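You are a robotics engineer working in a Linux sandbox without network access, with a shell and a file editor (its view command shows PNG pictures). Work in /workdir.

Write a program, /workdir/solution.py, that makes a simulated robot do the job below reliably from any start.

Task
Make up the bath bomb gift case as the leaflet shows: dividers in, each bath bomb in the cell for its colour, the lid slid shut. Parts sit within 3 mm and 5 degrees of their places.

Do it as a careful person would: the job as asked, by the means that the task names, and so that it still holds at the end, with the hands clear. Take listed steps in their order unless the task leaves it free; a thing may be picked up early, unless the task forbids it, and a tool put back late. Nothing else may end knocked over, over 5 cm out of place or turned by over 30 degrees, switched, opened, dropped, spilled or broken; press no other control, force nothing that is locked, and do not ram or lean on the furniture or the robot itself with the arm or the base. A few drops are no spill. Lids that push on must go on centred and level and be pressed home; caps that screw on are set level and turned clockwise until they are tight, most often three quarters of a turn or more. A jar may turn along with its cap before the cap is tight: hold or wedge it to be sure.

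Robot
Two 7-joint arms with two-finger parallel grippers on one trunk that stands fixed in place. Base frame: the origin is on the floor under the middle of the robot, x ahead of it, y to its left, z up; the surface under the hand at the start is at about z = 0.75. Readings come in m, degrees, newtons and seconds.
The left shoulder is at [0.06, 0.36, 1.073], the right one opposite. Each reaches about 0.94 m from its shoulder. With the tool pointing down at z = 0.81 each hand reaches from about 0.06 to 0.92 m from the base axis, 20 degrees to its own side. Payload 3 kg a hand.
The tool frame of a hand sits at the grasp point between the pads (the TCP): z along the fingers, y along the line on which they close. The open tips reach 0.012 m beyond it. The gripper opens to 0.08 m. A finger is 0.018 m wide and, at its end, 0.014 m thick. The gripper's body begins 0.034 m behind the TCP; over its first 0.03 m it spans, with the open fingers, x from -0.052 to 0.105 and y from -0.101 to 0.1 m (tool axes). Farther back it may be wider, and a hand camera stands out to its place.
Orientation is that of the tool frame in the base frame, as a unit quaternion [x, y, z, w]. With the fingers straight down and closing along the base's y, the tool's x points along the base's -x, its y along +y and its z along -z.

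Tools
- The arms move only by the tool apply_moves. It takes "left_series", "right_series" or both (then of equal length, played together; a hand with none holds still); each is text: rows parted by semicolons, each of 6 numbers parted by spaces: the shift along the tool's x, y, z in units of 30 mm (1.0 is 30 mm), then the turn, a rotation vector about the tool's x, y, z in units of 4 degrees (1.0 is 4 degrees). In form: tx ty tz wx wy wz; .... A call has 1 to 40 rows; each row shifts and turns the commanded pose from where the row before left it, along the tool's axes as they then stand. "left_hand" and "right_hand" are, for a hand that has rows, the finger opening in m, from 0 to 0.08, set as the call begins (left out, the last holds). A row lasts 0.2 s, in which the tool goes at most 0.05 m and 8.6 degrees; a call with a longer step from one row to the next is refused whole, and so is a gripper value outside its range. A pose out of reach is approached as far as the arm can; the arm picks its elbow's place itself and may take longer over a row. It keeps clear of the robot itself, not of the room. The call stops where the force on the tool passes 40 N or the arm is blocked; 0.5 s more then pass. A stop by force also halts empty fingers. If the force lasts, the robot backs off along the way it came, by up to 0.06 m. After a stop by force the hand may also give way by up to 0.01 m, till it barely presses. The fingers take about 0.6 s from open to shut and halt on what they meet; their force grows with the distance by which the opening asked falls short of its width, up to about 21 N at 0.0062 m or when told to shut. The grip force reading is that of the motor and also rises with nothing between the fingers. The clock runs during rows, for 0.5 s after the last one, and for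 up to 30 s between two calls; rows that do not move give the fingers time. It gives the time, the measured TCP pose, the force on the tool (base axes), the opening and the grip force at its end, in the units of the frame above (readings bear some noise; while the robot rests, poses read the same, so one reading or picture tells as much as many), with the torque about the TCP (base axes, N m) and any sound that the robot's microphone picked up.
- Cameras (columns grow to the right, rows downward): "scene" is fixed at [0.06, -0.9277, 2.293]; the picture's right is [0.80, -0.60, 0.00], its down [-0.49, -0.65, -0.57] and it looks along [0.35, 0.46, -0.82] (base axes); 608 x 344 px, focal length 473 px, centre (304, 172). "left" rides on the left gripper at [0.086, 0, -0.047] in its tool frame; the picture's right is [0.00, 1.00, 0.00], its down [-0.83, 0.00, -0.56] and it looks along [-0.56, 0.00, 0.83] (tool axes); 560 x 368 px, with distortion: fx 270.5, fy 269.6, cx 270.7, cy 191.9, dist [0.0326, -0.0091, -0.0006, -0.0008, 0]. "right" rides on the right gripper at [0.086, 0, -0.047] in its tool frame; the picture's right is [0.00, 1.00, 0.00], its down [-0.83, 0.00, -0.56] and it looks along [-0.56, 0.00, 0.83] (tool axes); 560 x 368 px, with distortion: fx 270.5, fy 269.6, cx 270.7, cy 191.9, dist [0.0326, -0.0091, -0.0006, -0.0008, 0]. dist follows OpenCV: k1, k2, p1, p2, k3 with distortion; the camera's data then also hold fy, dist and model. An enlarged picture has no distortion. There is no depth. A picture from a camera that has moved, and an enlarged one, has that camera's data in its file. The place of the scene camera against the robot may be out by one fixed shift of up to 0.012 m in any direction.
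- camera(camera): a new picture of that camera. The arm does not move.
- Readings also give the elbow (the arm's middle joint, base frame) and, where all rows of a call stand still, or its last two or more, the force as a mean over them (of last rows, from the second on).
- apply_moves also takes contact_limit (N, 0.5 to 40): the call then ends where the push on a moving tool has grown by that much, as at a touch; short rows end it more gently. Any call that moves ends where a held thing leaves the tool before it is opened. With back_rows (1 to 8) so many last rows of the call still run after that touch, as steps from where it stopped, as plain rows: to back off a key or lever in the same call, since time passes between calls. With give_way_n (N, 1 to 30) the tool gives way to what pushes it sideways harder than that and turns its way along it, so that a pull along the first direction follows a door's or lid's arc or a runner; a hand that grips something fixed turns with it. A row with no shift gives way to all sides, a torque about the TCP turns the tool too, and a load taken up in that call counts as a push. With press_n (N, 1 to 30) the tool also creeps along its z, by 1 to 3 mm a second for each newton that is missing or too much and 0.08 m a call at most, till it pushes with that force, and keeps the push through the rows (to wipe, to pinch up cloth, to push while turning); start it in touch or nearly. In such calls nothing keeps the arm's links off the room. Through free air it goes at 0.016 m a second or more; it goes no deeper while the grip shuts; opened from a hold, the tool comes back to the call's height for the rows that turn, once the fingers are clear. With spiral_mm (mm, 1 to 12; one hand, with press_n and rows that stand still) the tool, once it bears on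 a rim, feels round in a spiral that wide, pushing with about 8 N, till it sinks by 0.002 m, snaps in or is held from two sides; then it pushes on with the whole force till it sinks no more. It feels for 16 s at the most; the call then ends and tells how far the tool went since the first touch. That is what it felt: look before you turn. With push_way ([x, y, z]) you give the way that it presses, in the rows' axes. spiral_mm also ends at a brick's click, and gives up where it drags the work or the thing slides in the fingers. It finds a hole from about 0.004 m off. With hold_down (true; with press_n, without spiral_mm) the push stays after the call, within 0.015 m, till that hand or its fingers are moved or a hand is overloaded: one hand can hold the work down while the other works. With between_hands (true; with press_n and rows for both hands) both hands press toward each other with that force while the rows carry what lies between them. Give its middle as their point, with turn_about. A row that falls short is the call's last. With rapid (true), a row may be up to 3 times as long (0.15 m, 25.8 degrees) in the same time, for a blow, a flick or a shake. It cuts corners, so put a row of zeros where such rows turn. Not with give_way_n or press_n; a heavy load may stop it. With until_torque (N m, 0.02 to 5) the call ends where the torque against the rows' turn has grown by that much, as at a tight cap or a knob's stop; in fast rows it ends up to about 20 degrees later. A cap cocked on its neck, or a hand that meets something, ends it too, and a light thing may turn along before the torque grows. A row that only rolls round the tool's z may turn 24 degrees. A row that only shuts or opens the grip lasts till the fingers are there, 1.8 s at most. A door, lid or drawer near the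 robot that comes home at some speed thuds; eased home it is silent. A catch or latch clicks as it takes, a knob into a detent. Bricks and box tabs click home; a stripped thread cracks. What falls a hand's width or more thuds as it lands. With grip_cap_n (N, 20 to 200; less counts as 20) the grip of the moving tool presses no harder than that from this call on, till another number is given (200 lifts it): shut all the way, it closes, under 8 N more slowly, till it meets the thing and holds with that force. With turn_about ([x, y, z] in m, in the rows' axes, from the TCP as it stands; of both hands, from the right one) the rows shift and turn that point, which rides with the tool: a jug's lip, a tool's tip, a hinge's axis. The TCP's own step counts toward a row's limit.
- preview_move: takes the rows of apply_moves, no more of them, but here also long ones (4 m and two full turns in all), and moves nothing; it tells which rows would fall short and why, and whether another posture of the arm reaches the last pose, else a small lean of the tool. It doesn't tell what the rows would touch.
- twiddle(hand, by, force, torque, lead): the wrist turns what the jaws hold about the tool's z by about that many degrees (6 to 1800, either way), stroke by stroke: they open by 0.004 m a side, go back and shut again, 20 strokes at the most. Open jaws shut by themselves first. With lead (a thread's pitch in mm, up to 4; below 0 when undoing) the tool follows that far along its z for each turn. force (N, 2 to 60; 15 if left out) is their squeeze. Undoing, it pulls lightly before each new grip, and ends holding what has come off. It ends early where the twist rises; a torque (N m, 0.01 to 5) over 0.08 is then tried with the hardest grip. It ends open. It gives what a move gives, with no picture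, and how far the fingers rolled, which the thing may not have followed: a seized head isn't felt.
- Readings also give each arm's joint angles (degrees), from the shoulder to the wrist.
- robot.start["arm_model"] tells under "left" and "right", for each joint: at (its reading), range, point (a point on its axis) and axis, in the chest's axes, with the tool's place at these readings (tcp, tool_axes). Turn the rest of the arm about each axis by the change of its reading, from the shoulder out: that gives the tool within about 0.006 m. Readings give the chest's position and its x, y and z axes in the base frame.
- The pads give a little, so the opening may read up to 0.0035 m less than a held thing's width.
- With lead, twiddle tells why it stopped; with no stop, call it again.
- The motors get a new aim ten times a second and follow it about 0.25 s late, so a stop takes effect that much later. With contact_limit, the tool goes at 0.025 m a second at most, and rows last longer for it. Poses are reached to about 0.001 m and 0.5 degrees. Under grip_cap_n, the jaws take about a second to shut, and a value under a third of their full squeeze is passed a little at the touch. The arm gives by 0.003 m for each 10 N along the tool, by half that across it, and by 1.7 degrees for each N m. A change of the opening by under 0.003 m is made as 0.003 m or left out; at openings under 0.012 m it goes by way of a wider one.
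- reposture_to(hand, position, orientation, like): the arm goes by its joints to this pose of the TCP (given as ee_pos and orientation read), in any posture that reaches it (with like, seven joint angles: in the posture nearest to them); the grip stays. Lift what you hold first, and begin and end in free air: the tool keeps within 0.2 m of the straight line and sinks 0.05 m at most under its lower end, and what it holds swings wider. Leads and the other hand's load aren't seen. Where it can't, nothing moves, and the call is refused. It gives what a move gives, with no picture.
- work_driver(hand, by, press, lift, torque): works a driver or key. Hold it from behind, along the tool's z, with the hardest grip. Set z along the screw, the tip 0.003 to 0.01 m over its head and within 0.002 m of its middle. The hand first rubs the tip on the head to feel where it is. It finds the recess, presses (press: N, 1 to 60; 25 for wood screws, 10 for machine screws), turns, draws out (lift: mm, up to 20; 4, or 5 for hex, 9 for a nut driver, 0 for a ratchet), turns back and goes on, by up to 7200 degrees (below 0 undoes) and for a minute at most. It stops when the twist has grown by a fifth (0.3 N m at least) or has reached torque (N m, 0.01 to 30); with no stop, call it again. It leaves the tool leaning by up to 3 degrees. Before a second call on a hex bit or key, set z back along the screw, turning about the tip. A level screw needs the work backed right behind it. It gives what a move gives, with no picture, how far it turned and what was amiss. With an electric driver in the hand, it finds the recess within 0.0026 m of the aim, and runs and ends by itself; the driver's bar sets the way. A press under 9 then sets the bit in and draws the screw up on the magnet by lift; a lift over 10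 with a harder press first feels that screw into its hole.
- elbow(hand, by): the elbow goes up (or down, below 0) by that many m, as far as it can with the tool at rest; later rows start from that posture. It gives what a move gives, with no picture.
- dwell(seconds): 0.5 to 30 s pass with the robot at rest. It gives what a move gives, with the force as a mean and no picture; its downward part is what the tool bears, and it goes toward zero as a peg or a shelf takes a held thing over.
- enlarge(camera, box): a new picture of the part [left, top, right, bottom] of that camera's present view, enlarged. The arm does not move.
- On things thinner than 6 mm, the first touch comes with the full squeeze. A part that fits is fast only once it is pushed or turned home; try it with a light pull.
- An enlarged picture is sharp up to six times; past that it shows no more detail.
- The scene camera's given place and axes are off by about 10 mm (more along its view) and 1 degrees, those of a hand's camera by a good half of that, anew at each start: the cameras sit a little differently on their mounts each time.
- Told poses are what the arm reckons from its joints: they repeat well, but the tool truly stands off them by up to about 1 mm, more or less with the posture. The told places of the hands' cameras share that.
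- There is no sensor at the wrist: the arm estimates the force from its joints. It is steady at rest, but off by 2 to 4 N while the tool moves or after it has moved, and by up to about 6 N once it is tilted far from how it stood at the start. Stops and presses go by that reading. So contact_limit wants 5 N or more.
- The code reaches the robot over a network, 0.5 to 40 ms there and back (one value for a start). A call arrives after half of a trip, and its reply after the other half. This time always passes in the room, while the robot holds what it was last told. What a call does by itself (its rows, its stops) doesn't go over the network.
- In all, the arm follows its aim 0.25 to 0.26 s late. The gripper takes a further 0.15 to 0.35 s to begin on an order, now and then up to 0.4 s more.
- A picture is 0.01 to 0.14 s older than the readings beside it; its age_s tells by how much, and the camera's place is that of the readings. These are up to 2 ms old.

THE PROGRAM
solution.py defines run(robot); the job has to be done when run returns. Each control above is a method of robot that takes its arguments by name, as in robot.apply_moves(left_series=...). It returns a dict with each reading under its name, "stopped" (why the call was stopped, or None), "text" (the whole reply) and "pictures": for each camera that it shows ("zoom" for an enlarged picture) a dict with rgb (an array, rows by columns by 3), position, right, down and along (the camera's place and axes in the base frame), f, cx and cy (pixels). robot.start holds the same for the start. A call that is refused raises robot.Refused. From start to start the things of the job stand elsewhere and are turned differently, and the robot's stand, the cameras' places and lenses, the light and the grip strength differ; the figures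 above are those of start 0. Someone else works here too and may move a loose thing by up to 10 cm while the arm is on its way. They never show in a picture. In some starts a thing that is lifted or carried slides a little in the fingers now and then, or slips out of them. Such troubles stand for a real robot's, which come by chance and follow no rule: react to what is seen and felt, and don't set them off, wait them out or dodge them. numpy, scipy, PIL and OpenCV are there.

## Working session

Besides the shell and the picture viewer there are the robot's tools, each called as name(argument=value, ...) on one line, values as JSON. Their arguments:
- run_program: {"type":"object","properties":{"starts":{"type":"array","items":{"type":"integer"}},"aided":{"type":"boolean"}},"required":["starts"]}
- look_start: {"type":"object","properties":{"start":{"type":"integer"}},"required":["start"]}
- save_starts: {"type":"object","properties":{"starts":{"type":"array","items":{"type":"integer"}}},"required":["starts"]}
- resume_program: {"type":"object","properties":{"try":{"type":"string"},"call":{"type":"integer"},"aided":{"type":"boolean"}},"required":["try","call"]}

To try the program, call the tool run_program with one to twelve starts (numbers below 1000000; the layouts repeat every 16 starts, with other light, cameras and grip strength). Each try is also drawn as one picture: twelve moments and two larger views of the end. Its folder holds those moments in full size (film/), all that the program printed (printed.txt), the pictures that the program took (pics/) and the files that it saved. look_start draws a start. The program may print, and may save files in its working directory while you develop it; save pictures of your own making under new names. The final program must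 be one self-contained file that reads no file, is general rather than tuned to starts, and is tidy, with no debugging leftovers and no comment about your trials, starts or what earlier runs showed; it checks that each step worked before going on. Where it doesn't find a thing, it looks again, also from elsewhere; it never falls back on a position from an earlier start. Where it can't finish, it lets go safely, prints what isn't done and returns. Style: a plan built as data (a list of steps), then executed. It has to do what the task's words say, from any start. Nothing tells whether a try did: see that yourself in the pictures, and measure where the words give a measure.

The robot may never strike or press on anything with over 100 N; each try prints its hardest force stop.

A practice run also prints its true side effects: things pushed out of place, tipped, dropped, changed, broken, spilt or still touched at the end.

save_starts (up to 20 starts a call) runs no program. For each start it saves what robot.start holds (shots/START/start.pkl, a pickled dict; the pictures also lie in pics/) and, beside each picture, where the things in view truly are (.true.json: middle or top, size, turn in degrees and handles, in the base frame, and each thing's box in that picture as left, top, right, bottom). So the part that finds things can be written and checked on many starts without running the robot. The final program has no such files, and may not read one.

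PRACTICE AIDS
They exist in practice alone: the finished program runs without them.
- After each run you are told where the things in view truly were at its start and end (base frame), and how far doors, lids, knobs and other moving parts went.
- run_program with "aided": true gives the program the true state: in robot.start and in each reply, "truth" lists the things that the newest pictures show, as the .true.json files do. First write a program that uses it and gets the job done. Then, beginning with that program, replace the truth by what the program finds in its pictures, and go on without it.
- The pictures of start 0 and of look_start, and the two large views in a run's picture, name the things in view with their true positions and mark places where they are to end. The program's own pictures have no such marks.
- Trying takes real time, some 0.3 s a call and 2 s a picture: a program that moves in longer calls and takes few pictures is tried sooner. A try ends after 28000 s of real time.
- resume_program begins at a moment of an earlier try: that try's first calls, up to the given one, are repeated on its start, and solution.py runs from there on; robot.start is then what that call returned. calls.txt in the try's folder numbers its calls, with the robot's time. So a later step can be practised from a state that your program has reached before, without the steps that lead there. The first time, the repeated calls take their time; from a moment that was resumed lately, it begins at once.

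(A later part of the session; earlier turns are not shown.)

```bash
cd /workdir && wc -l src/*.py && cat src/p0_base.py src/p1_vision.py
```

```text
   88 src/dev_tail.py
  171 src/p0_base.py
  235 src/p1_vision.py
  161 src/p2_arm.py
  461 src/p3_job.py
   49 src/p4_plan.py
 1165 total
"""Make up the bath bomb gift case: dividers in, bombs in their cells, lid slid shut.

Lengths are in mm and angles in degrees. A pose is a 4x4 matrix. A thing's own frame has
X away from the robot, Y to the left (toward the open end of the case) and Z up.
"""
import cv2
import numpy as np
from numpy.linalg import inv, norm
from scipy.spatial.transform import Rotation


# ---------------------------------------------------------------- poses

def nudge(x=0.0, y=0.0, z=0.0, rx=0.0, ry=0.0, rz=0.0):
    """The pose with this shift and this rotation vector."""
    pose = np.eye(4)
    pose[:3, :3] = Rotation.from_rotvec([rx, ry, rz], degrees=True).as_matrix()
    pose[:3, 3] = x, y, z
    return pose


def gap(a, b):
    """The shift and rotation vector that lead from pose a to pose b, in a's axes."""
    step = inv(a) @ b
    return np.r_[step[:3, 3], Rotation.from_matrix(step[:3, :3]).as_rotvec(degrees=True)]


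def carry(pose, points):
    return np.asarray(points, float) @ pose[:3, :3].T + pose[:3, 3]


def heading(pose):
    return np.degrees(np.arctan2(-pose[0, 1], pose[1, 1]))


def raised(pose, by):
    return nudge(z=by) @ pose


def down(x, y, z, yaw=0.0):
    """A tool pose with the fingers straight down; at yaw 0 they close along Y."""
    return nudge(x, y, z, rz=yaw) @ nudge(ry=180)


# ---------------------------------------------------------------- the kit

TABLE = 750.0
BOTH = (1, -1)
FLOOR, LINER, LEDGE, RIM = 5.0, 35.0, 53.0, 63.0
SLOT_X, SLOT_Y, SLOT_WIDTH = 28.25, 31.25, 5.2
CELL_X, CELL_Y = 56.5, 62.5
DIVIDER_HEIGHT = 32.0
BOMB_RADIUS = 22.5
HANDLE_Y = 94.5
WOOD = np.array([1.0, 0.83, 0.56])
COLOURS = {"pink": (349, 17, 0.18), "blue": (201, 13, 0.18), "yellow": (56, 14, 0.42)}  # hue, spread, saturation
CELLS = {"pink": ((1, 0), (-1, 1), (0, -1)),  # as the leaflet shows them, in steps along X and Y from the middle
         "blue": ((0, 0), (1, 1), (-1, -1)),
         "yellow": ((0, 1), (-1, 0), (1, -1))}


class Shape:
    """A thing as solid boxes, which hide, and straight edges, which are fitted to pictures.

    An edge is its two ends and the way to its lighter side, if that is known; the tint is the mix of
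    colours in which that side is lighter. The outline, made of level edges, serves to search by.
    """

    def __init__(self, boxes, outline, details, tint):
        self.boxes = np.sort(np.array(boxes, float), axis=1)
        self.outline = np.array(outline, float)
        self.tint = np.array(tint, np.float32)
        samples = []
        for a, b, lit in np.array(outline + details, float):
            count = max(2, int(norm(b - a) / 3.5))
            samples += [(a + (b - a) * (k + 0.5) / count, (b - a) / count, lit) for k in range(count)]
        self.points, self.along, self.lit = np.array(samples).transpose(1, 0, 2)


def along_x(x0, x1, y, z, lit=0):
    return (x0, y, z), (x1, y, z), (0, lit, 0)


def along_y(x, y0, y1, z, lit=0):
    return (x, y0, z), (x, y1, z), (lit, 0, 0)


def upright(x, y, z0, z1, lit=(0, 0, 0)):
    return (x, y, z0), (x, y, z1), lit


def case_shape(dividers):
    """The case with none, some or all four of its dividers in."""
    boxes = [((-94, -103, 0), (94, -99, RIM))]
    outline = [along_x(-92, 92, -103, RIM, 1), along_x(-84, 84, -99, RIM, -1),
               along_x(-85, 85, 103, LEDGE, -1), along_x(-84, 84, 95, LEDGE, 1)]
    details = [along_x(-84, 84, -95, LEDGE, -1)]
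    for s in BOTH:
        boxes += [((s * 86, -103, 0), (s * 94, 103, LEDGE)), ((s * 90, -103, 0), (s * 94, 103, RIM)),
                  ((s * 86, -103, 58.3), (s * 94, 85, RIM)), ((-94, s * 95, 0), (94, s * 103, LEDGE)),
                  ((s * 83, -95, 0), (s * 86, 95, LINER - 2)), ((-86, s * 92, 0), (86, s * 95, LINER - 2))]
        outline += [along_y(s * 94, -101, 101, RIM, -s), along_y(s * 86, -97, 83, RIM, s)]
        details += [along_y(s * 90, 87, 101, RIM, s)]
        details += [upright(s * 94, t * 103, 3, LEDGE) for t in BOTH]
        if not dividers:
            for a, b in ((-80, -34), (-22, 22), (34, 80)):
                details += [along_x(a, b, s * 92, LINER - 0.3, s), along_y(s * 83, a * 1.1, b * 1.1, LINER - 0.3, s)]
            for t in BOTH:
                for u in BOTH:
                    details += [upright(s * 83, t * SLOT_Y + u * SLOT_WIDTH / 2, 8, LINER - 2, (0, u, 0)),
                                upright(t * SLOT_X + u * SLOT_WIDTH / 2, s * 92, 8, LINER - 2, (u, 0, 0))]
        if dividers == 4:
            top = FLOOR + DIVIDER_HEIGHT
            boxes += [((s * SLOT_X - 2, -95, 0), (s * SLOT_X + 2, 95, top)),
                      ((-86, s * SLOT_Y - 2, 0), (86, s * SLOT_Y + 2, top))]
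            for a, b in ((-80, -34), (-22, 22), (34, 80)):
                outline += [along_y(s * SLOT_X + t * 2, a * 1.1, b * 1.1, top, -t) for t in BOTH]
                outline += [along_x(a, b, s * SLOT_Y + t * 2, top, -t) for t in BOTH]
    return Shape(boxes, outline, details, PALE)


def divider_shape(half, notches_up):
    """A divider that stands along Y, with its origin in the middle of its top."""
    notch, low, high = (SLOT_Y, -15, -2) if notches_up else (SLOT_X, -30, -17)
    runs = ((2 - half, -36), (-26.5, 26.5), (36, half - 2)) if notches_up else ((2 - half, half - 2),)
    outline = [along_y(s * 2, a, b, 0, -s) for s in BOTH for a, b in runs]
    details = []
    for s in BOTH:
        details += [along_x(-1.6, 1.6, s * y, z) for y, z in ((half - 1.2, 0), (half, -1.2), (half, 1.2 - DIVIDER_HEIGHT))]
        details += [along_y(s * 2, a, b, -DIVIDER_HEIGHT, -s) for a, b in ((-54, -34), (-22, 22), (34, 54))]
        for t in BOTH:
            details += [upright(s * 2, t * half, top - 7, top, (0, -t, 0)) for top in (-2, -9, -16, -23)]
            details += [upright(s * 2, t * notch + u * SLOT_WIDTH / 2, low, high, (0, u, 0)) for u in BOTH]
    shape = Shape([((-2, -half, -DIVIDER_HEIGHT), (2, half, 0))], outline, details, WARM)
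    shape.half = half
    shape.hold = down(0, half - 73, -12, -90)  # off the middle, so that the camera sees the near end
    return shape


def bomb_shape(eye):
    """The contour of a bomb about its middle, as seen from the eye."""
    near = BOMB_RADIUS ** 2 / norm(eye)
    facing = Rotation.align_vectors([eye], [(0, 0, 1)])[0]
    ring = facing.apply([carry(nudge(rz=angle), (np.sqrt(BOMB_RADIUS ** 2 - near ** 2), 0, near))
                         for angle in range(0, 360, 12)])
    edges = [(a, b, (0, 0, 0)) for a, b in zip(ring, np.roll(ring, 1, axis=0))]
    return Shape([((-1, -1, -1), (1, 1, 1))], [], edges, PALE)


def lid_edges(x, z):
    """The handle and the gold frame of the clear lid, about the middle of its underside."""
    edges = [along_x(x - 82, x + 82, HANDLE_Y + s * 6, z + 20, -s) for s in BOTH]
    edges += [along_y(x + s * 84, HANDLE_Y - 5, HANDLE_Y + 5, z + 20, -s) for s in BOTH]
    edges += [along_y(x + s * 80 + t * 0.65, -93, 84, z + 4, -t) for s in BOTH for t in BOTH]
    return edges + [along_x(x - 76, x + 76, -97.1 + t * 0.65, z + 4, -t) for t in BOTH]


def tray_edges():
    return ([along_y(s * 160, -112, 112, 22, s) for s in BOTH]
            + [along_x(-147, 147, s * 125, 22, s) for s in BOTH])


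PALE, WARM, REDDISH = (0.1, 0.4, 0.5), (1, 0, -0.3), (1, 0, -0.8)
CASES = [case_shape(dividers) for dividers in range(5)]
BOMB_BOX = np.array([((-21, -21, -21), (21, 21, 21))])
LONG, SHORT = divider_shape(94.3, True), divider_shape(85.3, False)
LID = Shape([((-84, HANDLE_Y - 6, 4), (84, HANDLE_Y + 6, 20))], lid_edges(0, 0),
            [upright(s * 84, HANDLE_Y + t * 6, 6, 18) for s in BOTH for t in BOTH], WARM)
TRAY = Shape([((-160, -125, 0), (160, 125, 4))], tray_edges(), [], REDDISH)
TRAY_AND_LID = Shape([((-160, -125, 0), (160, 125, 4))], tray_edges() + lid_edges(-60, 22), [], REDDISH)


# ---------------------------------------------------------------- seeing

LEVEL = (30, 30, 1.0, 0.1, 0.1, 10)
FREE = (30, 30, 30, 3, 3, 10)


def hides(boxes, eye, points):
    """Which of the points lie behind one of the boxes, seen from the eye."""
    ray = (points - eye)[:, None] + 1e-9
    a, b = (boxes[:, 0] + 0.25 - eye) / ray, (boxes[:, 1] - 0.25 - eye) / ray
    enter, leave = np.minimum(a, b).max(2), np.maximum(a, b).min(2)
    return ((enter < leave) & (enter < 1) & (leave > 0)).any(1)


def sample(image, pixels):
    flat = pixels.reshape(len(pixels), -1, 2).astype(np.float32)
    values = cv2.remap(image, flat, None, cv2.INTER_CUBIC, borderMode=cv2.BORDER_REPLICATE)
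    return values.reshape(pixels.shape[:-1] + image.shape[2:])


def camera_pose(picture):
    pose = nudge(*1000 * np.asarray(picture["position"]))
    pose[:3, :3] = Rotation.from_matrix(np.c_[picture["right"], picture["down"], picture["along"]]).as_matrix()
    return pose


class View:
    """An undistorted picture from a hand's camera. arm.eye corrects the told place of the camera."""

    def __init__(self, picture, arm):
        self.arm = arm
        self.rgb = picture["rgb"]
        self.focal = picture["f"]
        self.centre = np.array([picture["cx"], picture["cy"]]) - 0.5
        self.size = np.array(self.rgb.shape[1::-1])
        self.told = camera_pose(picture)
        self.tool = self.told @ inv(arm.mount)
        self.tone = np.log(self.rgb.astype(np.float32) + 15)
        inner = arm.opening / 2
        fingers = [((-x, s * (inner - 2), -60), (x, s * (inner + width), z))
                   for s in BOTH for x, width, z in ((12, 20, 14), (16, 55, -6))]
        self.blockers = [(self.tool, np.sort(np.array(fingers), axis=1))]

    @property
    def camera(self):
        return self.told @ self.arm.eye

    def project(self, points, camera=None):
        """The pixels of these points, and the pixels per mm there."""
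        local = carry(inv(self.camera if camera is None else camera), points)
        scale = self.focal / np.maximum(local[..., 2], 1.0)
        return local[..., :2] * scale[..., None] + self.centre, scale

    def shows(self, points, margin=3.0):
        pixels, _ = self.project(points)
        seen = ((pixels > margin) & (pixels < self.size - 1 - margin)).all(1)
        for pose, boxes in self.blockers:
            back = inv(pose)
            seen &= ~hides(boxes, carry(back, self.camera[:3, 3]), carry(back, points))
        return seen

    def edges(self, shape, pose, radius):
        """For the shape's points in view: their numbers, the edge found near each, its normal, the pixels
        per mm, and how far that edge is to be trusted (0 to 1)."""
        points = carry(pose, shape.points)
        pixels, scale = self.project(points)
        tangent = self.project(carry(pose, shape.points + shape.along))[0] - pixels
        lit = self.project(carry(pose, shape.points + shape.lit))[0] - pixels
        seen = self.shows(points) & (norm(tangent, axis=1) > 0.25 * scale * norm(shape.along, axis=1))
        seen &= ~hides(shape.boxes, carry(inv(pose), self.camera[:3, 3]), shape.points)
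        which = np.flatnonzero(seen)
        pixels, scale, tangent, lit = pixels[which], scale[which], tangent[which], lit[which]
        normal = np.c_[-tangent[:, 1], tangent[:, 0]] / norm(tangent, axis=1)[:, None]
        if not len(which):
            return which, pixels, normal, scale, np.zeros(0)
        blur = max(0.8, 0.2 * np.median(scale))
        image = cv2.GaussianBlur(self.tone, (0, 0), blur)
        step = np.maximum(radius * scale, 2.0) / 12
        across = np.arange(-13, 14)[:, None, None] * (step[:, None] * normal)[:, None, None]
        taps = pixels[:, None, None] + across + np.linspace(-0.5, 0.5, 7)[:, None] * tangent[:, None, None]
        half = 0.6 * normal[:, None, None]
        rise = (sample(image, taps + half) - sample(image, taps - half)).mean(2)
        slope = norm(rise, axis=2)
        grain = np.percentile(norm(image[::4, 1::4] - image[::4, :-1:4], axis=2), 30)
        trust = slope ** 2 / (slope ** 2 + (2 * grain + 0.015 / blur) ** 2)
        trust *= np.where((rise @ shape.tint) * (lit * normal).sum(1)[:, None] < 0, 0.4, 1.0)
        trust = trust[:, 1:-1] * (slope[:, 1:-1] >= slope[:, :-2]) * (slope[:, 1:-1] > slope[:, 2:])
        best, row = (trust * np.exp(-0.5 * (np.arange(-12, 13) / 12) ** 2)).argmax(1), np.arange(len(which))
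        a, b, c = slope[row, best], slope[row, best + 1], slope[row, best + 2]
        shift = (best - 12 + np.clip(0.5 * (a - c) / (a - 2 * b + c - 1e-9), -1, 1)) * step
        return which, pixels + shift[:, None] * normal, normal, scale, trust[row, best]


def solve(misses, x, play, tolerance, trust=1.0):
    """Robust least squares from x on; play is how far each number may stray from zero."""
    play = np.maximum(np.asarray(play, float), 1e-4)
    slopes = np.array([(misses(x + 0.01 * unit) - misses(x)) / 0.01 for unit in np.eye(len(x))])
    for _ in range(5):
        miss = misses(x)
        weighted = slopes * trust / (1 + (miss / tolerance) ** 2)
        x = x - np.linalg.solve(weighted @ slopes.T + np.diag(play ** -2), weighted @ miss + x / play ** 2)
    return x


def refine(views, shape, pose, play=LEVEL, radii=(2.5, 1.5, 1.0), eye_play=()):
    """Fit the shape's edges to the views. Gives the pose and the share of its edges that is borne out.

    With eye_play the place of the camera on its mount is fitted too.
    """
    arm = views[0].arm
    first_eye, x = arm.eye, np.zeros(6 + len(eye_play))
    for radius in radii:
        found = [view.edges(shape, pose @ nudge(*x[:6]), radius) for view in views]
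        scales, trust = (np.concatenate([each[k] for each in found]) for k in (3, 4))
        if trust.sum() < 3:
            return pose, 0.0

        def misses(x):
            points, eye = carry(pose @ nudge(*x[:6]), shape.points), first_eye @ nudge(*x[6:])
            return np.concatenate([((view.project(points[which], view.told @ eye)[0] - hit) * normal).sum(1) / scale
                                   for view, (which, hit, normal, scale, _) in zip(views, found)])

        x = solve(misses, x, play + eye_play, radius / 4, trust)
        arm.eye = first_eye @ nudge(*x[6:])
    return pose @ nudge(*x[:6]), np.mean(trust * (abs(misses(x)) < np.maximum(0.6, 0.8 / scales)))


def search(view, shape, guess, reach, turn, rises=(0,), count=4):
    """The level poses near the guess at which the shape's outline best lies on the picture's edges."""
    cell = 1.0 if reach < 25 else 1.5
    span = int(reach / cell)
    rim = np.ceil(abs(shape.outline[:, :2, :2]).max((0, 1)) / cell).astype(int) + 10
    size = 2 * (span + rim) + 1
    lens = np.c_[np.eye(3)[:, :2] * view.focal, np.r_[view.centre, 1], np.zeros(3)] @ inv(view.camera)
    scale = view.project(guess[:3, 3])[1]
    image = cv2.GaussianBlur(view.tone @ shape.tint, (0, 0), max(0.5, 0.4 * scale * cell))
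    peaks = []
    for rise in rises:
        for yaw in np.linspace(-turn, turn, 2 * int(np.ceil(turn)) + 1):
            base = nudge(*guess[:2, 3], guess[2, 3] + rise, rz=heading(guess) + yaw)
            score = np.zeros((2 * span + 1, 2 * span + 1), np.float32)
            for z in np.unique(shape.outline[:, 0, 2]):
                grid = np.array([[cell, 0, -cell * (size[0] // 2)], [0, cell, -cell * (size[1] // 2)],
                                 [0, 0, z], [0, 0, 1]])
                flat = cv2.warpPerspective(image, lens @ base @ grid, tuple(size), borderMode=cv2.BORDER_REPLICATE,
                                           flags=cv2.INTER_LINEAR | cv2.WARP_INVERSE_MAP)
                slopes = (cv2.blur(cv2.Sobel(flat, cv2.CV_32F, 0, 1, ksize=1), (7, 1)),
                          cv2.blur(cv2.Sobel(flat, cv2.CV_32F, 1, 0, ksize=1), (1, 7)))
                slopes = [slope / (abs(slope) + 0.2) for slope in slopes]
                for a, b, lit in shape.outline[shape.outline[:, 0, 2] == z]:
                    axis = int(a[0] == b[0])
                    length = int((b[axis] - a[axis]) / cell) | 1
                    col, row = np.round((a + b)[:2] / 2 / cell).astype(int) + rim
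                    summed = cv2.blur(slopes[axis], (1, length) if axis else (length, 1))
                    score += lit.sum() * length * summed[row:row + 2 * span + 1, col:col + 2 * span + 1]
            for _ in range(count):
                _, top, _, (col, row) = cv2.minMaxLoc(score)
                peaks.append((top, base @ nudge((col - span) * cell, (row - span) * cell)))
                cv2.circle(score, (col, row), 3, -1e6, -1)
    best = []
    for _, pose in sorted(peaks, key=lambda peak: -peak[0]):
        if len(best) < count and all(norm(other[:3, 3] - pose[:3, 3]) > 2.9 for other in best):
            best.append(pose)
    return best


def locate(view, shape, guess, reach, turn, play=LEVEL, rises=(0,)):
    """Search, then fit. Gives the best pose and its share of edges borne out."""
    fits = [refine([view], shape, pose, play) for pose in search(view, shape, guess, reach, turn, rises)]
    return max(fits, key=lambda fit: fit[1])



def sweep(view, shape, poses, play, count=4):
    """Fit the shape from those of many poses at which it best lies on the picture's edges."""
    poses = np.array(poses)
    middle = poses[len(poses) // 2]
    facing = ~hides(shape.boxes, carry(inv(middle), view.camera[:3, 3]), shape.points)
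    points, ends = (np.concatenate([carry(pose, part[facing]) for pose in poses])
                    for part in (shape.points, shape.points + shape.along))
    pixels, scale = view.project(points)
    tangent = view.project(ends)[0] - pixels
    reach = max(1.0, 0.5 * np.median(scale))
    across = reach * np.c_[-tangent[:, 1], tangent[:, 0]] / norm(tangent, axis=1)[:, None]
    image = cv2.GaussianBlur(view.tone, (0, 0), reach)
    a, b = (sample(image, (pixels + s * across).reshape(len(poses), -1, 2)) for s in BOTH)
    slope, seen = norm(a - b, axis=2), view.shows(points).reshape(len(poses), -1)
    score = (seen * slope / (slope + 0.1)).sum(1) / (seen.sum(1) + 10)
    fits = []
    points = points.reshape(len(poses), -1, 3)
    for _ in range(count):
        best = score.argmax()
        fits.append(refine([view], shape, poses[best], play, (1.5, 1.0, 1.0)))
        score[norm(points - points[best], axis=2).max(1) < 2.5] = 0
    return max(fits, key=lambda fit: fit[1])


def fit_bomb(view, centre, play=(10, 10, 5), radii=(5, 3, 2, 1.5)):
    shape = bomb_shape(view.camera[:3, 3] - centre)
    pose, support = refine([view], shape, nudge(*centre), play + (0, 0, 0), radii)
    return pose[:3, 3], support


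def bombs_in(view, height=TABLE + 27):
    """The colour and middle of each bomb in the picture that lies at about this height."""
    rays = np.dstack(np.meshgrid(*map(np.arange, view.size))) - view.centre
    rays = np.dstack([rays / view.focal, np.ones(rays.shape[:2])]) @ view.camera[:3, :3].T
    depth = (height - view.camera[2, 3]) / np.minimum(rays[..., 2], -0.1)
    balanced = (view.rgb * view.arm.balance / 255).astype(np.float32)
    scale = view.focal / np.median(depth)
    soft = cv2.GaussianBlur(balanced, (0, 0), 1.3 * scale)
    speck = np.ones((int(7 * scale) | 1,) * 2, np.uint8)
    hue, saturation, value = cv2.split(cv2.cvtColor(soft, cv2.COLOR_RGB2HSV))
    bombs = []
    for colour, (middle, spread, least) in COLOURS.items():
        mask = (abs((hue - middle + 180) % 360 - 180) < spread) & (saturation > least) & (value > 0.1)
        mask = cv2.morphologyEx(mask.astype(np.uint8), cv2.MORPH_CLOSE, speck)
        inside = cv2.distanceTransform(mask, cv2.DIST_L2, 5) * depth / view.focal
        while inside.max() > 0.55 * BOMB_RADIUS:
            col, row = cv2.minMaxLoc(inside)[3]
            cv2.circle(inside, (col, row), int(1.2 * BOMB_RADIUS * view.focal / depth[row, col]), 0, -1)
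            centre, support = fit_bomb(view, view.camera[:3, 3] + rays[row, col] * depth[row, col])
            ring = bomb_shape(view.camera[:3, 3] - centre).points
            within, around = (sample(mask, view.project(centre + k * ring)[0]).mean() for k in (0.75, 1.25))
            if support + within - around > 1.1 and all(norm(centre - other) > 30 for _, other in bombs):
                bombs.append((colour, centre))
    return bombs


def balance(view, case):
    """Gains that give the floor of the empty case its true colour."""
    floor = carry(case, [(x, y, FLOOR) for x in range(-40, 41, 8) for y in range(-48, 49, 8)])
    gains = WOOD / np.median(sample(view.rgb, view.project(floor)[0]), axis=0)
    return gains / gains[1]
```

```bash
cd /workdir && cat src/p2_arm.py src/p4_plan.py src/dev_tail.py; cat dev/lg.sh dev/build.sh
```

```text
# ---------------------------------------------------------------- moving

TRAVEL = TABLE + 110
CARRY = 140
LOOSE = 99


class Stuck(Exception):
    """A step that could not be done."""


class Arm:
    def __init__(self, robot, side, readings):
        self.robot, self.side, self.readings = robot, side, readings
        self.eye, self.balance = np.eye(4), np.ones(3)
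        self.calibrated, self.gripped, self.taken_at = False, None, None
        start = robot.start
        joint = np.array(start["arm_model"][side]["point"][1]) @ np.array(start["chest axes"])
        self.shoulder = 1000 * (joint + start["chest position"])
        self.lens = start["pictures"][side]
        self.mount = inv(self.pose) @ camera_pose(self.lens)
        self.rest_pose = down(450, np.sign(self.shoulder[1]) * 430, TABLE + 330)

    @property
    def pose(self):
        pose = nudge(*1000 * np.array(self.readings[self.side + "_ee_pos"]))
        pose[:3, :3] = Rotation.from_quat(self.readings[self.side + "_orientation"]).as_matrix()
        return pose

    @property
    def opening(self):
        return 1000 * self.readings[self.side + "_opening"]

    def reaches(self, pose):
        """Whether the wrist stays near enough to the shoulder."""
        flange = carry(pose, (0, 0, -207)) - self.shoulder
        along = flange @ pose[:3, 2]
        return np.hypot(norm(flange - along * pose[:3, 2]) - 88, along) < 708

    def leaning(self, pose, limit, about):
        """The pose, leant outward about a point as little as reach needs, and by limit at the most."""
        x, y = (about - self.shoulder)[:2] / norm((about - self.shoulder)[:2])
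        for angle in range(limit + 1):
            leant = nudge(*about, angle * y, -angle * x) @ nudge(*-about) @ pose
            if self.reaches(leant):
                break
        return leant

    def send(self, steps, opening=None, **options):
        """Play steps (shift and turn in tool axes). True if they ran to their end."""
        if opening is not None:
            options[self.side + "_hand"] = opening / 1000
        rows = [" ".join("%.5f" % value for value in np.divide(step, (30, 30, 30, 4, 4, 4))) for step in steps]
        for first in range(0, len(rows), 40):
            reply = self.robot.apply_moves(**{self.side + "_series": ";".join(rows[first:first + 40])}, **options)
            self.readings.update(reply)
            log_move(self, steps, opening, options, reply)  #DEV
            if reply["stopped"]:
                return False
        return True

    def steps(self, poses, pace=35.0):
        """Steps of at most pace mm that lead from the present pose straight through these."""
        steps, at = [], self.pose
        for goal in poses:
            whole = gap(at, goal)
            count = int(max(norm(whole[:3]) / pace, norm(whole[3:]) / min(7.0, pace / 4))) + 1
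            for k in range(count):
                back = nudge(0, 0, 0, *(-k / count * whole[3:]))
                steps.append(np.r_[carry(back, whole[:3] / count), whole[3:] / count])
            at = goal
        return steps

    def move(self, *poses, opening=None, pace=35.0, **options):
        return self.send(self.steps(poses, pace) + [np.zeros(6)], opening, **options)

    def travel(self, goal, opening=None, pace=35.0):
        """Go to the goal over the top of everything on the table."""
        here = self.pose
        poses = [raised(pose, TRAVEL - pose[2, 3]) for pose in (here, goal) if pose[2, 3] < TRAVEL - 5]
        if not self.move(*poses, goal, opening=opening, pace=pace) or norm(gap(self.pose, goal)[:3]) > 15:
            raise Stuck("the %s arm did not get where it was sent" % self.side)

    def align(self, goal, tolerance):
        """Bring the tool to a pose close by, to within a tolerance along and about each of its axes.

        The motors round off very short steps, so the tool swings out and comes back, each time by
        another length, until it lands well.
        """
        for length in (3.0, 4.1, 2.6, 3.6, 4.6, 2.8, 3.3, 4.3, 2.4, 3.8, 3.1, 4.8):
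            miss = gap(self.view().tool, goal)
            note("      align", miss.round(2))  #DEV
            axes = abs(miss) > tolerance
            if not axes.any():
                return
            swing = axes * length * (1, 1, 1, 0.45, 0.45, 0.45)
            step = axes * miss * np.where(abs(miss) > (0.8, 0.8, 0.8, 0.4, 0.4, 0.4), 0.9, 0.5)
            self.send([gap(np.eye(4), nudge(*step) @ inv(nudge(*swing))), np.zeros(6), swing] + [np.zeros(6)] * 2)

    def advance(self, depth, pace=5.0, **options):
        """Go along the fingers only."""
        count = int(abs(depth) / pace) + 1
        return self.send([(0, 0, depth / count, 0, 0, 0)] * count + [np.zeros(6)], **options)

    def take(self, what, least, most):
        """Shut the fingers on something that is between least and most wide."""
        self.send([np.zeros(6)] * 5, 0)
        self.gripped, self.taken_at = self.opening, self.pose
        if not least < self.opening < most:
            self.release()
            raise Stuck(what + " was missed")

    def lift(self, height):
        if not self.advance(self.pose[2, 3] - TABLE - height, pace=12):
            raise Stuck("the load did not come up")

    def check_load(self):
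        """The pads sink in further once less of the load lies between them."""
        if abs(self.opening - self.gripped) > 0.15:
            raise Stuck("the load slid in the fingers")

    def release(self, wider=7.5, back=40):
        self.send([np.zeros(6)] * 4, min(self.gripped + wider, 80))
        self.taken_at = None
        self.advance(-back, pace=15)

    def put_back(self):
        """Set down what the hand holds where it was taken, and let go."""
        if self.taken_at is None:
            return
        if self.opening > 1.5 and norm(gap(self.pose, self.taken_at)[:3]) > 5:
            above = self.taken_at @ nudge(z=-60)
            self.move(raised(self.pose, TABLE + CARRY - self.pose[2, 3]), pace=10)
            self.move(raised(above, TABLE + CARRY - above[2, 3]), above, pace=25)
            self.align(above, (1, 0.25, LOOSE, 0.3, 0.5, 0.12))
            self.advance(gap(self.pose, self.taken_at)[2], contact_limit=12)
        self.release()

    def view(self, points=None):
        """An enlarged picture that takes in these points, or else the camera's whole view."""
        size = np.array(self.lens["rgb"].shape[1::-1])
        low, high = np.zeros(2), size
        if points is not None:
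            local = carry(inv(self.pose @ self.mount @ self.eye), points)
            pixels = self.lens["f"] * local[:, :2] / np.maximum(local[:, 2:], 1) + (self.lens["cx"], self.lens["cy"])
            low = np.clip(pixels.min(0) - 8, 0, size - 40)
            high = np.clip(pixels.max(0) + 8, low + 40, size)
        reply = self.robot.enlarge(camera=self.side, box=[int(value) for value in (*low, *high)])
        return View(reply["pictures"]["zoom"], self)

    def look(self, target, distance, yaw, pitch, opening=None):
        """Aim the camera at the target from this far, pitch being its angle from straight down."""
        target = np.asarray(target, float)
        camera = nudge(*target, rz=yaw) @ nudge(ry=180 - pitch) @ nudge(z=-distance, rz=90)
        self.travel(self.leaning(camera @ inv(self.mount), 40, target), opening)

    def park(self):
        if norm(gap(self.pose, self.rest_pose)[:3]) > 10:
            self.travel(self.rest_pose)



# ---------------------------------------------------------------- the plan

TRIES = 5
PLAN = [
    ("find the case", Job.find_case, ()),
    ("calibrate the left camera", Job.calibrate, ("left", ((25, 48, 0), (0, 35, 90), (-30, 15, 0), (-75, 35, -70)))),
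    ("bring the case within reach", Job.bring_case, ()),
    ("calibrate the right camera", Job.calibrate, ("right", ((-15, 48, 0), (0, 35, -90), (30, 15, 0), (65, 35, 60)))),
    ("find the tray", Job.find_tray, ()),
    ("fit the far long divider", Job.fit_divider, (LONG, 56, SLOT_X, 0, 0)),
    ("fit the near long divider", Job.fit_divider, (LONG, 84, -SLOT_X, 0, 0)),
    ("fit the right short divider", Job.fit_divider, (SHORT, 112, 0, -SLOT_Y, 90)),
    ("fit the left short divider", Job.fit_divider, (SHORT, 140, 0, SLOT_Y, 90)),
    *[("put a %s bomb in cell %s" % (colour, cell), Job.place_bomb, (colour, cell))
      for colour, cells in CELLS.items() for cell in cells],
    ("check all the cells", Job.check_cells, ()),
    ("slide the lid shut", Job.shut_lid, ()),
    ("push the tray back", Job.push_tray_back, ()),
]


def carry_out(job, name, step, arguments):
    """Do one step; after a mishap let go, look again and have another try. True if it got done."""
    for attempt in range(TRIES):
        note("=====", name)  #DEV
        try:
            if attempt:
                job.look_again()
            step(job, *arguments)
            return True
        except (Stuck, job.left.robot.Refused) as why:
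            print("%s: %s" % (name, why))
            note("STUCK", why)  #DEV
            job.let_go()
    return False


def run(robot):
    job = Job(robot)
    _ARMS.extend((job.left, job.right))  #DEV
    for number, step in enumerate(PLAN):
        if not carry_out(job, *step):
            print("Not done:", "; ".join(name for name, _, _ in PLAN[number:]))
            break
    job.left.park()
    job.right.park()
    finish(job)  #DEV


# development only
import pickle
_L = open("log.txt", "w", buffering=1)
_N = [0]
np.set_printoptions(suppress=True, linewidth=200)


def note(*a):
    print(*a, file=_L)


def log(text, pose=None, support=None, views=(), shape=None):
    tag = ""
    for view in views:
        _N[0] += 1
        tag += " #%03d" % _N[0]
        im = view.rgb[..., ::-1].copy()
        if isinstance(shape, Shape):
            w, hit, n, sc, ok = view.edges(shape, pose, 1.0)
            u = view.project(carry(pose, shape.points[w]))[0]
            good = (ok > 0.5) & (norm(u - hit, axis=1) < np.maximum(0.6 * sc, 0.8))
            for p, g in zip(np.round(u).astype(int), good):
                im[p[1]:p[1] + 2, p[0]:p[0] + 2] = (0, 255, 0) if g else (255, 0, 255)
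        elif shape is not None:
            for c in shape:
                for p in np.round(view.project(c + bomb_shape(view.camera[:3, 3] - c).points)[0]).astype(int):
                    if p.min() >= 0: im[p[1]:p[1] + 2, p[0]:p[0] + 2] = (0, 255, 0)
        im = im[::-1, ::-1].copy()
        cv2.putText(im, text[:40], (4, 360), 0, 0.45, (0, 255, 255), 1)
        cv2.imwrite("o%03d.jpg" % _N[0], im)
        d = dict(view.__dict__); d.pop("tone"); arm = d.pop("arm")
        pickle.dump(dict(view=d, eye=arm.eye, balance=arm.balance, pose=pose, text=text), open("o%03d.pkl" % _N[0], "wb"))
    where = "" if pose is None else "%s yaw %.2f" % (pose[:3, 3].round(2), heading(pose))
    note(text, where, "" if support is None else "sup %.2f" % support, tag)


def log_move(arm, steps, opening, options, reply):
    s = arm.side
    note("   mv %s t=%.1f n=%d" % (s[0], reply["t"], len(steps)), arm.pose[:3, 3].round(1), "yaw %.1f" % heading(arm.pose), "F", reply[s + "_wrist_force"],
         "open %.1f" % arm.opening, reply[s + "_grasp_force"], ("STOP " + reply["stopped"][:90]) if reply["stopped"] else "",
         [l[:150] for l in reply["text"].split("\n") if "sound" in l.lower() or "hear" in l.lower() or "short" in l.lower()] or "")


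_enl = Arm.view
_seen = {}


def _view(self, points=None):
    class Spy:
        def enlarge(_, **k):
            _.r = robot.enlarge(**k)
            return _.r
    robot, self.robot = self.robot, Spy()
    v = _enl(self, points)
    r, self.robot = self.robot.r, robot
    v.truth = r.get("truth")
    v.held_truth = None
    for arm in _ARMS:
        if arm.readings[arm.side + "_grasp_force"] > 10:
            for t in v.truth or ():
                c = carry(inv(arm.pose), np.array(t["centre"]) * 1e3)
                if norm(c) < (110 if "lid" in t["name"] else 45) and "tray" not in t["name"] and "case" not in t["name"]:
                    txt = (t["name"], c.round(0).tolist(), t["tilt"])
                    if abs(c[1]) > 20 and "divider" in t["name"]: continue
                    last = _seen.get("last")
                    if last is None or last[0] != txt[0] or norm(np.subtract(last[1], txt[1])) > 2.2 or abs(last[2] - txt[2]) > 1:
                        note("      TRUTH in hand", *txt)
                        _seen["last"] = txt
                    v.held_truth = (c, t["tilt"])
    return v


Arm.view = _view
_ARMS = []


def finish(job):
    pickle.dump(dict(eyes=(job.left.eye, job.right.eye), bal=(job.left.balance, job.right.balance)), open("cal.pkl", "wb"))
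    r = job.left.robot.camera(camera="scene")
    if r.get("truth"):
        T = r["truth"]
        c = [t for t in T if "case" in t["name"]][0]
        C = nudge(c["centre"][0] * 1e3, c["centre"][1] * 1e3, TABLE, rz=c["yaw"] + 90)
        for t in T:
            note("END", t["name"], carry(inv(C), np.array(t["centre"]) * 1e3).round(1), t["yaw"], t["tilt"])
    note("end")
#!/bin/bash
# lg.sh run-glob [from-pattern]
for r in /workdir/runs/$1; do echo "## $r"; sed -n "/${2:-=====}/,\$p" $r/log.txt | grep -v -e '^      align' | grep -v -P '^   mv(?!.*STOP)' | sed 's/  */ /g' | cut -c1-${W:-170}; done
#!/bin/bash
# build.sh dev|final [extra files]
cd /workdir
if [ "$1" = final ]; then cat src/p[0-9]_*.py | grep -v '#DEV' > solution.py
else shift; cat src/p[0-9]_*.py src/dev_tail.py "$@" > solution.py; fi
python3 -c "import ast;ast.parse(open('solution.py').read())" && wc -l solution.py
```

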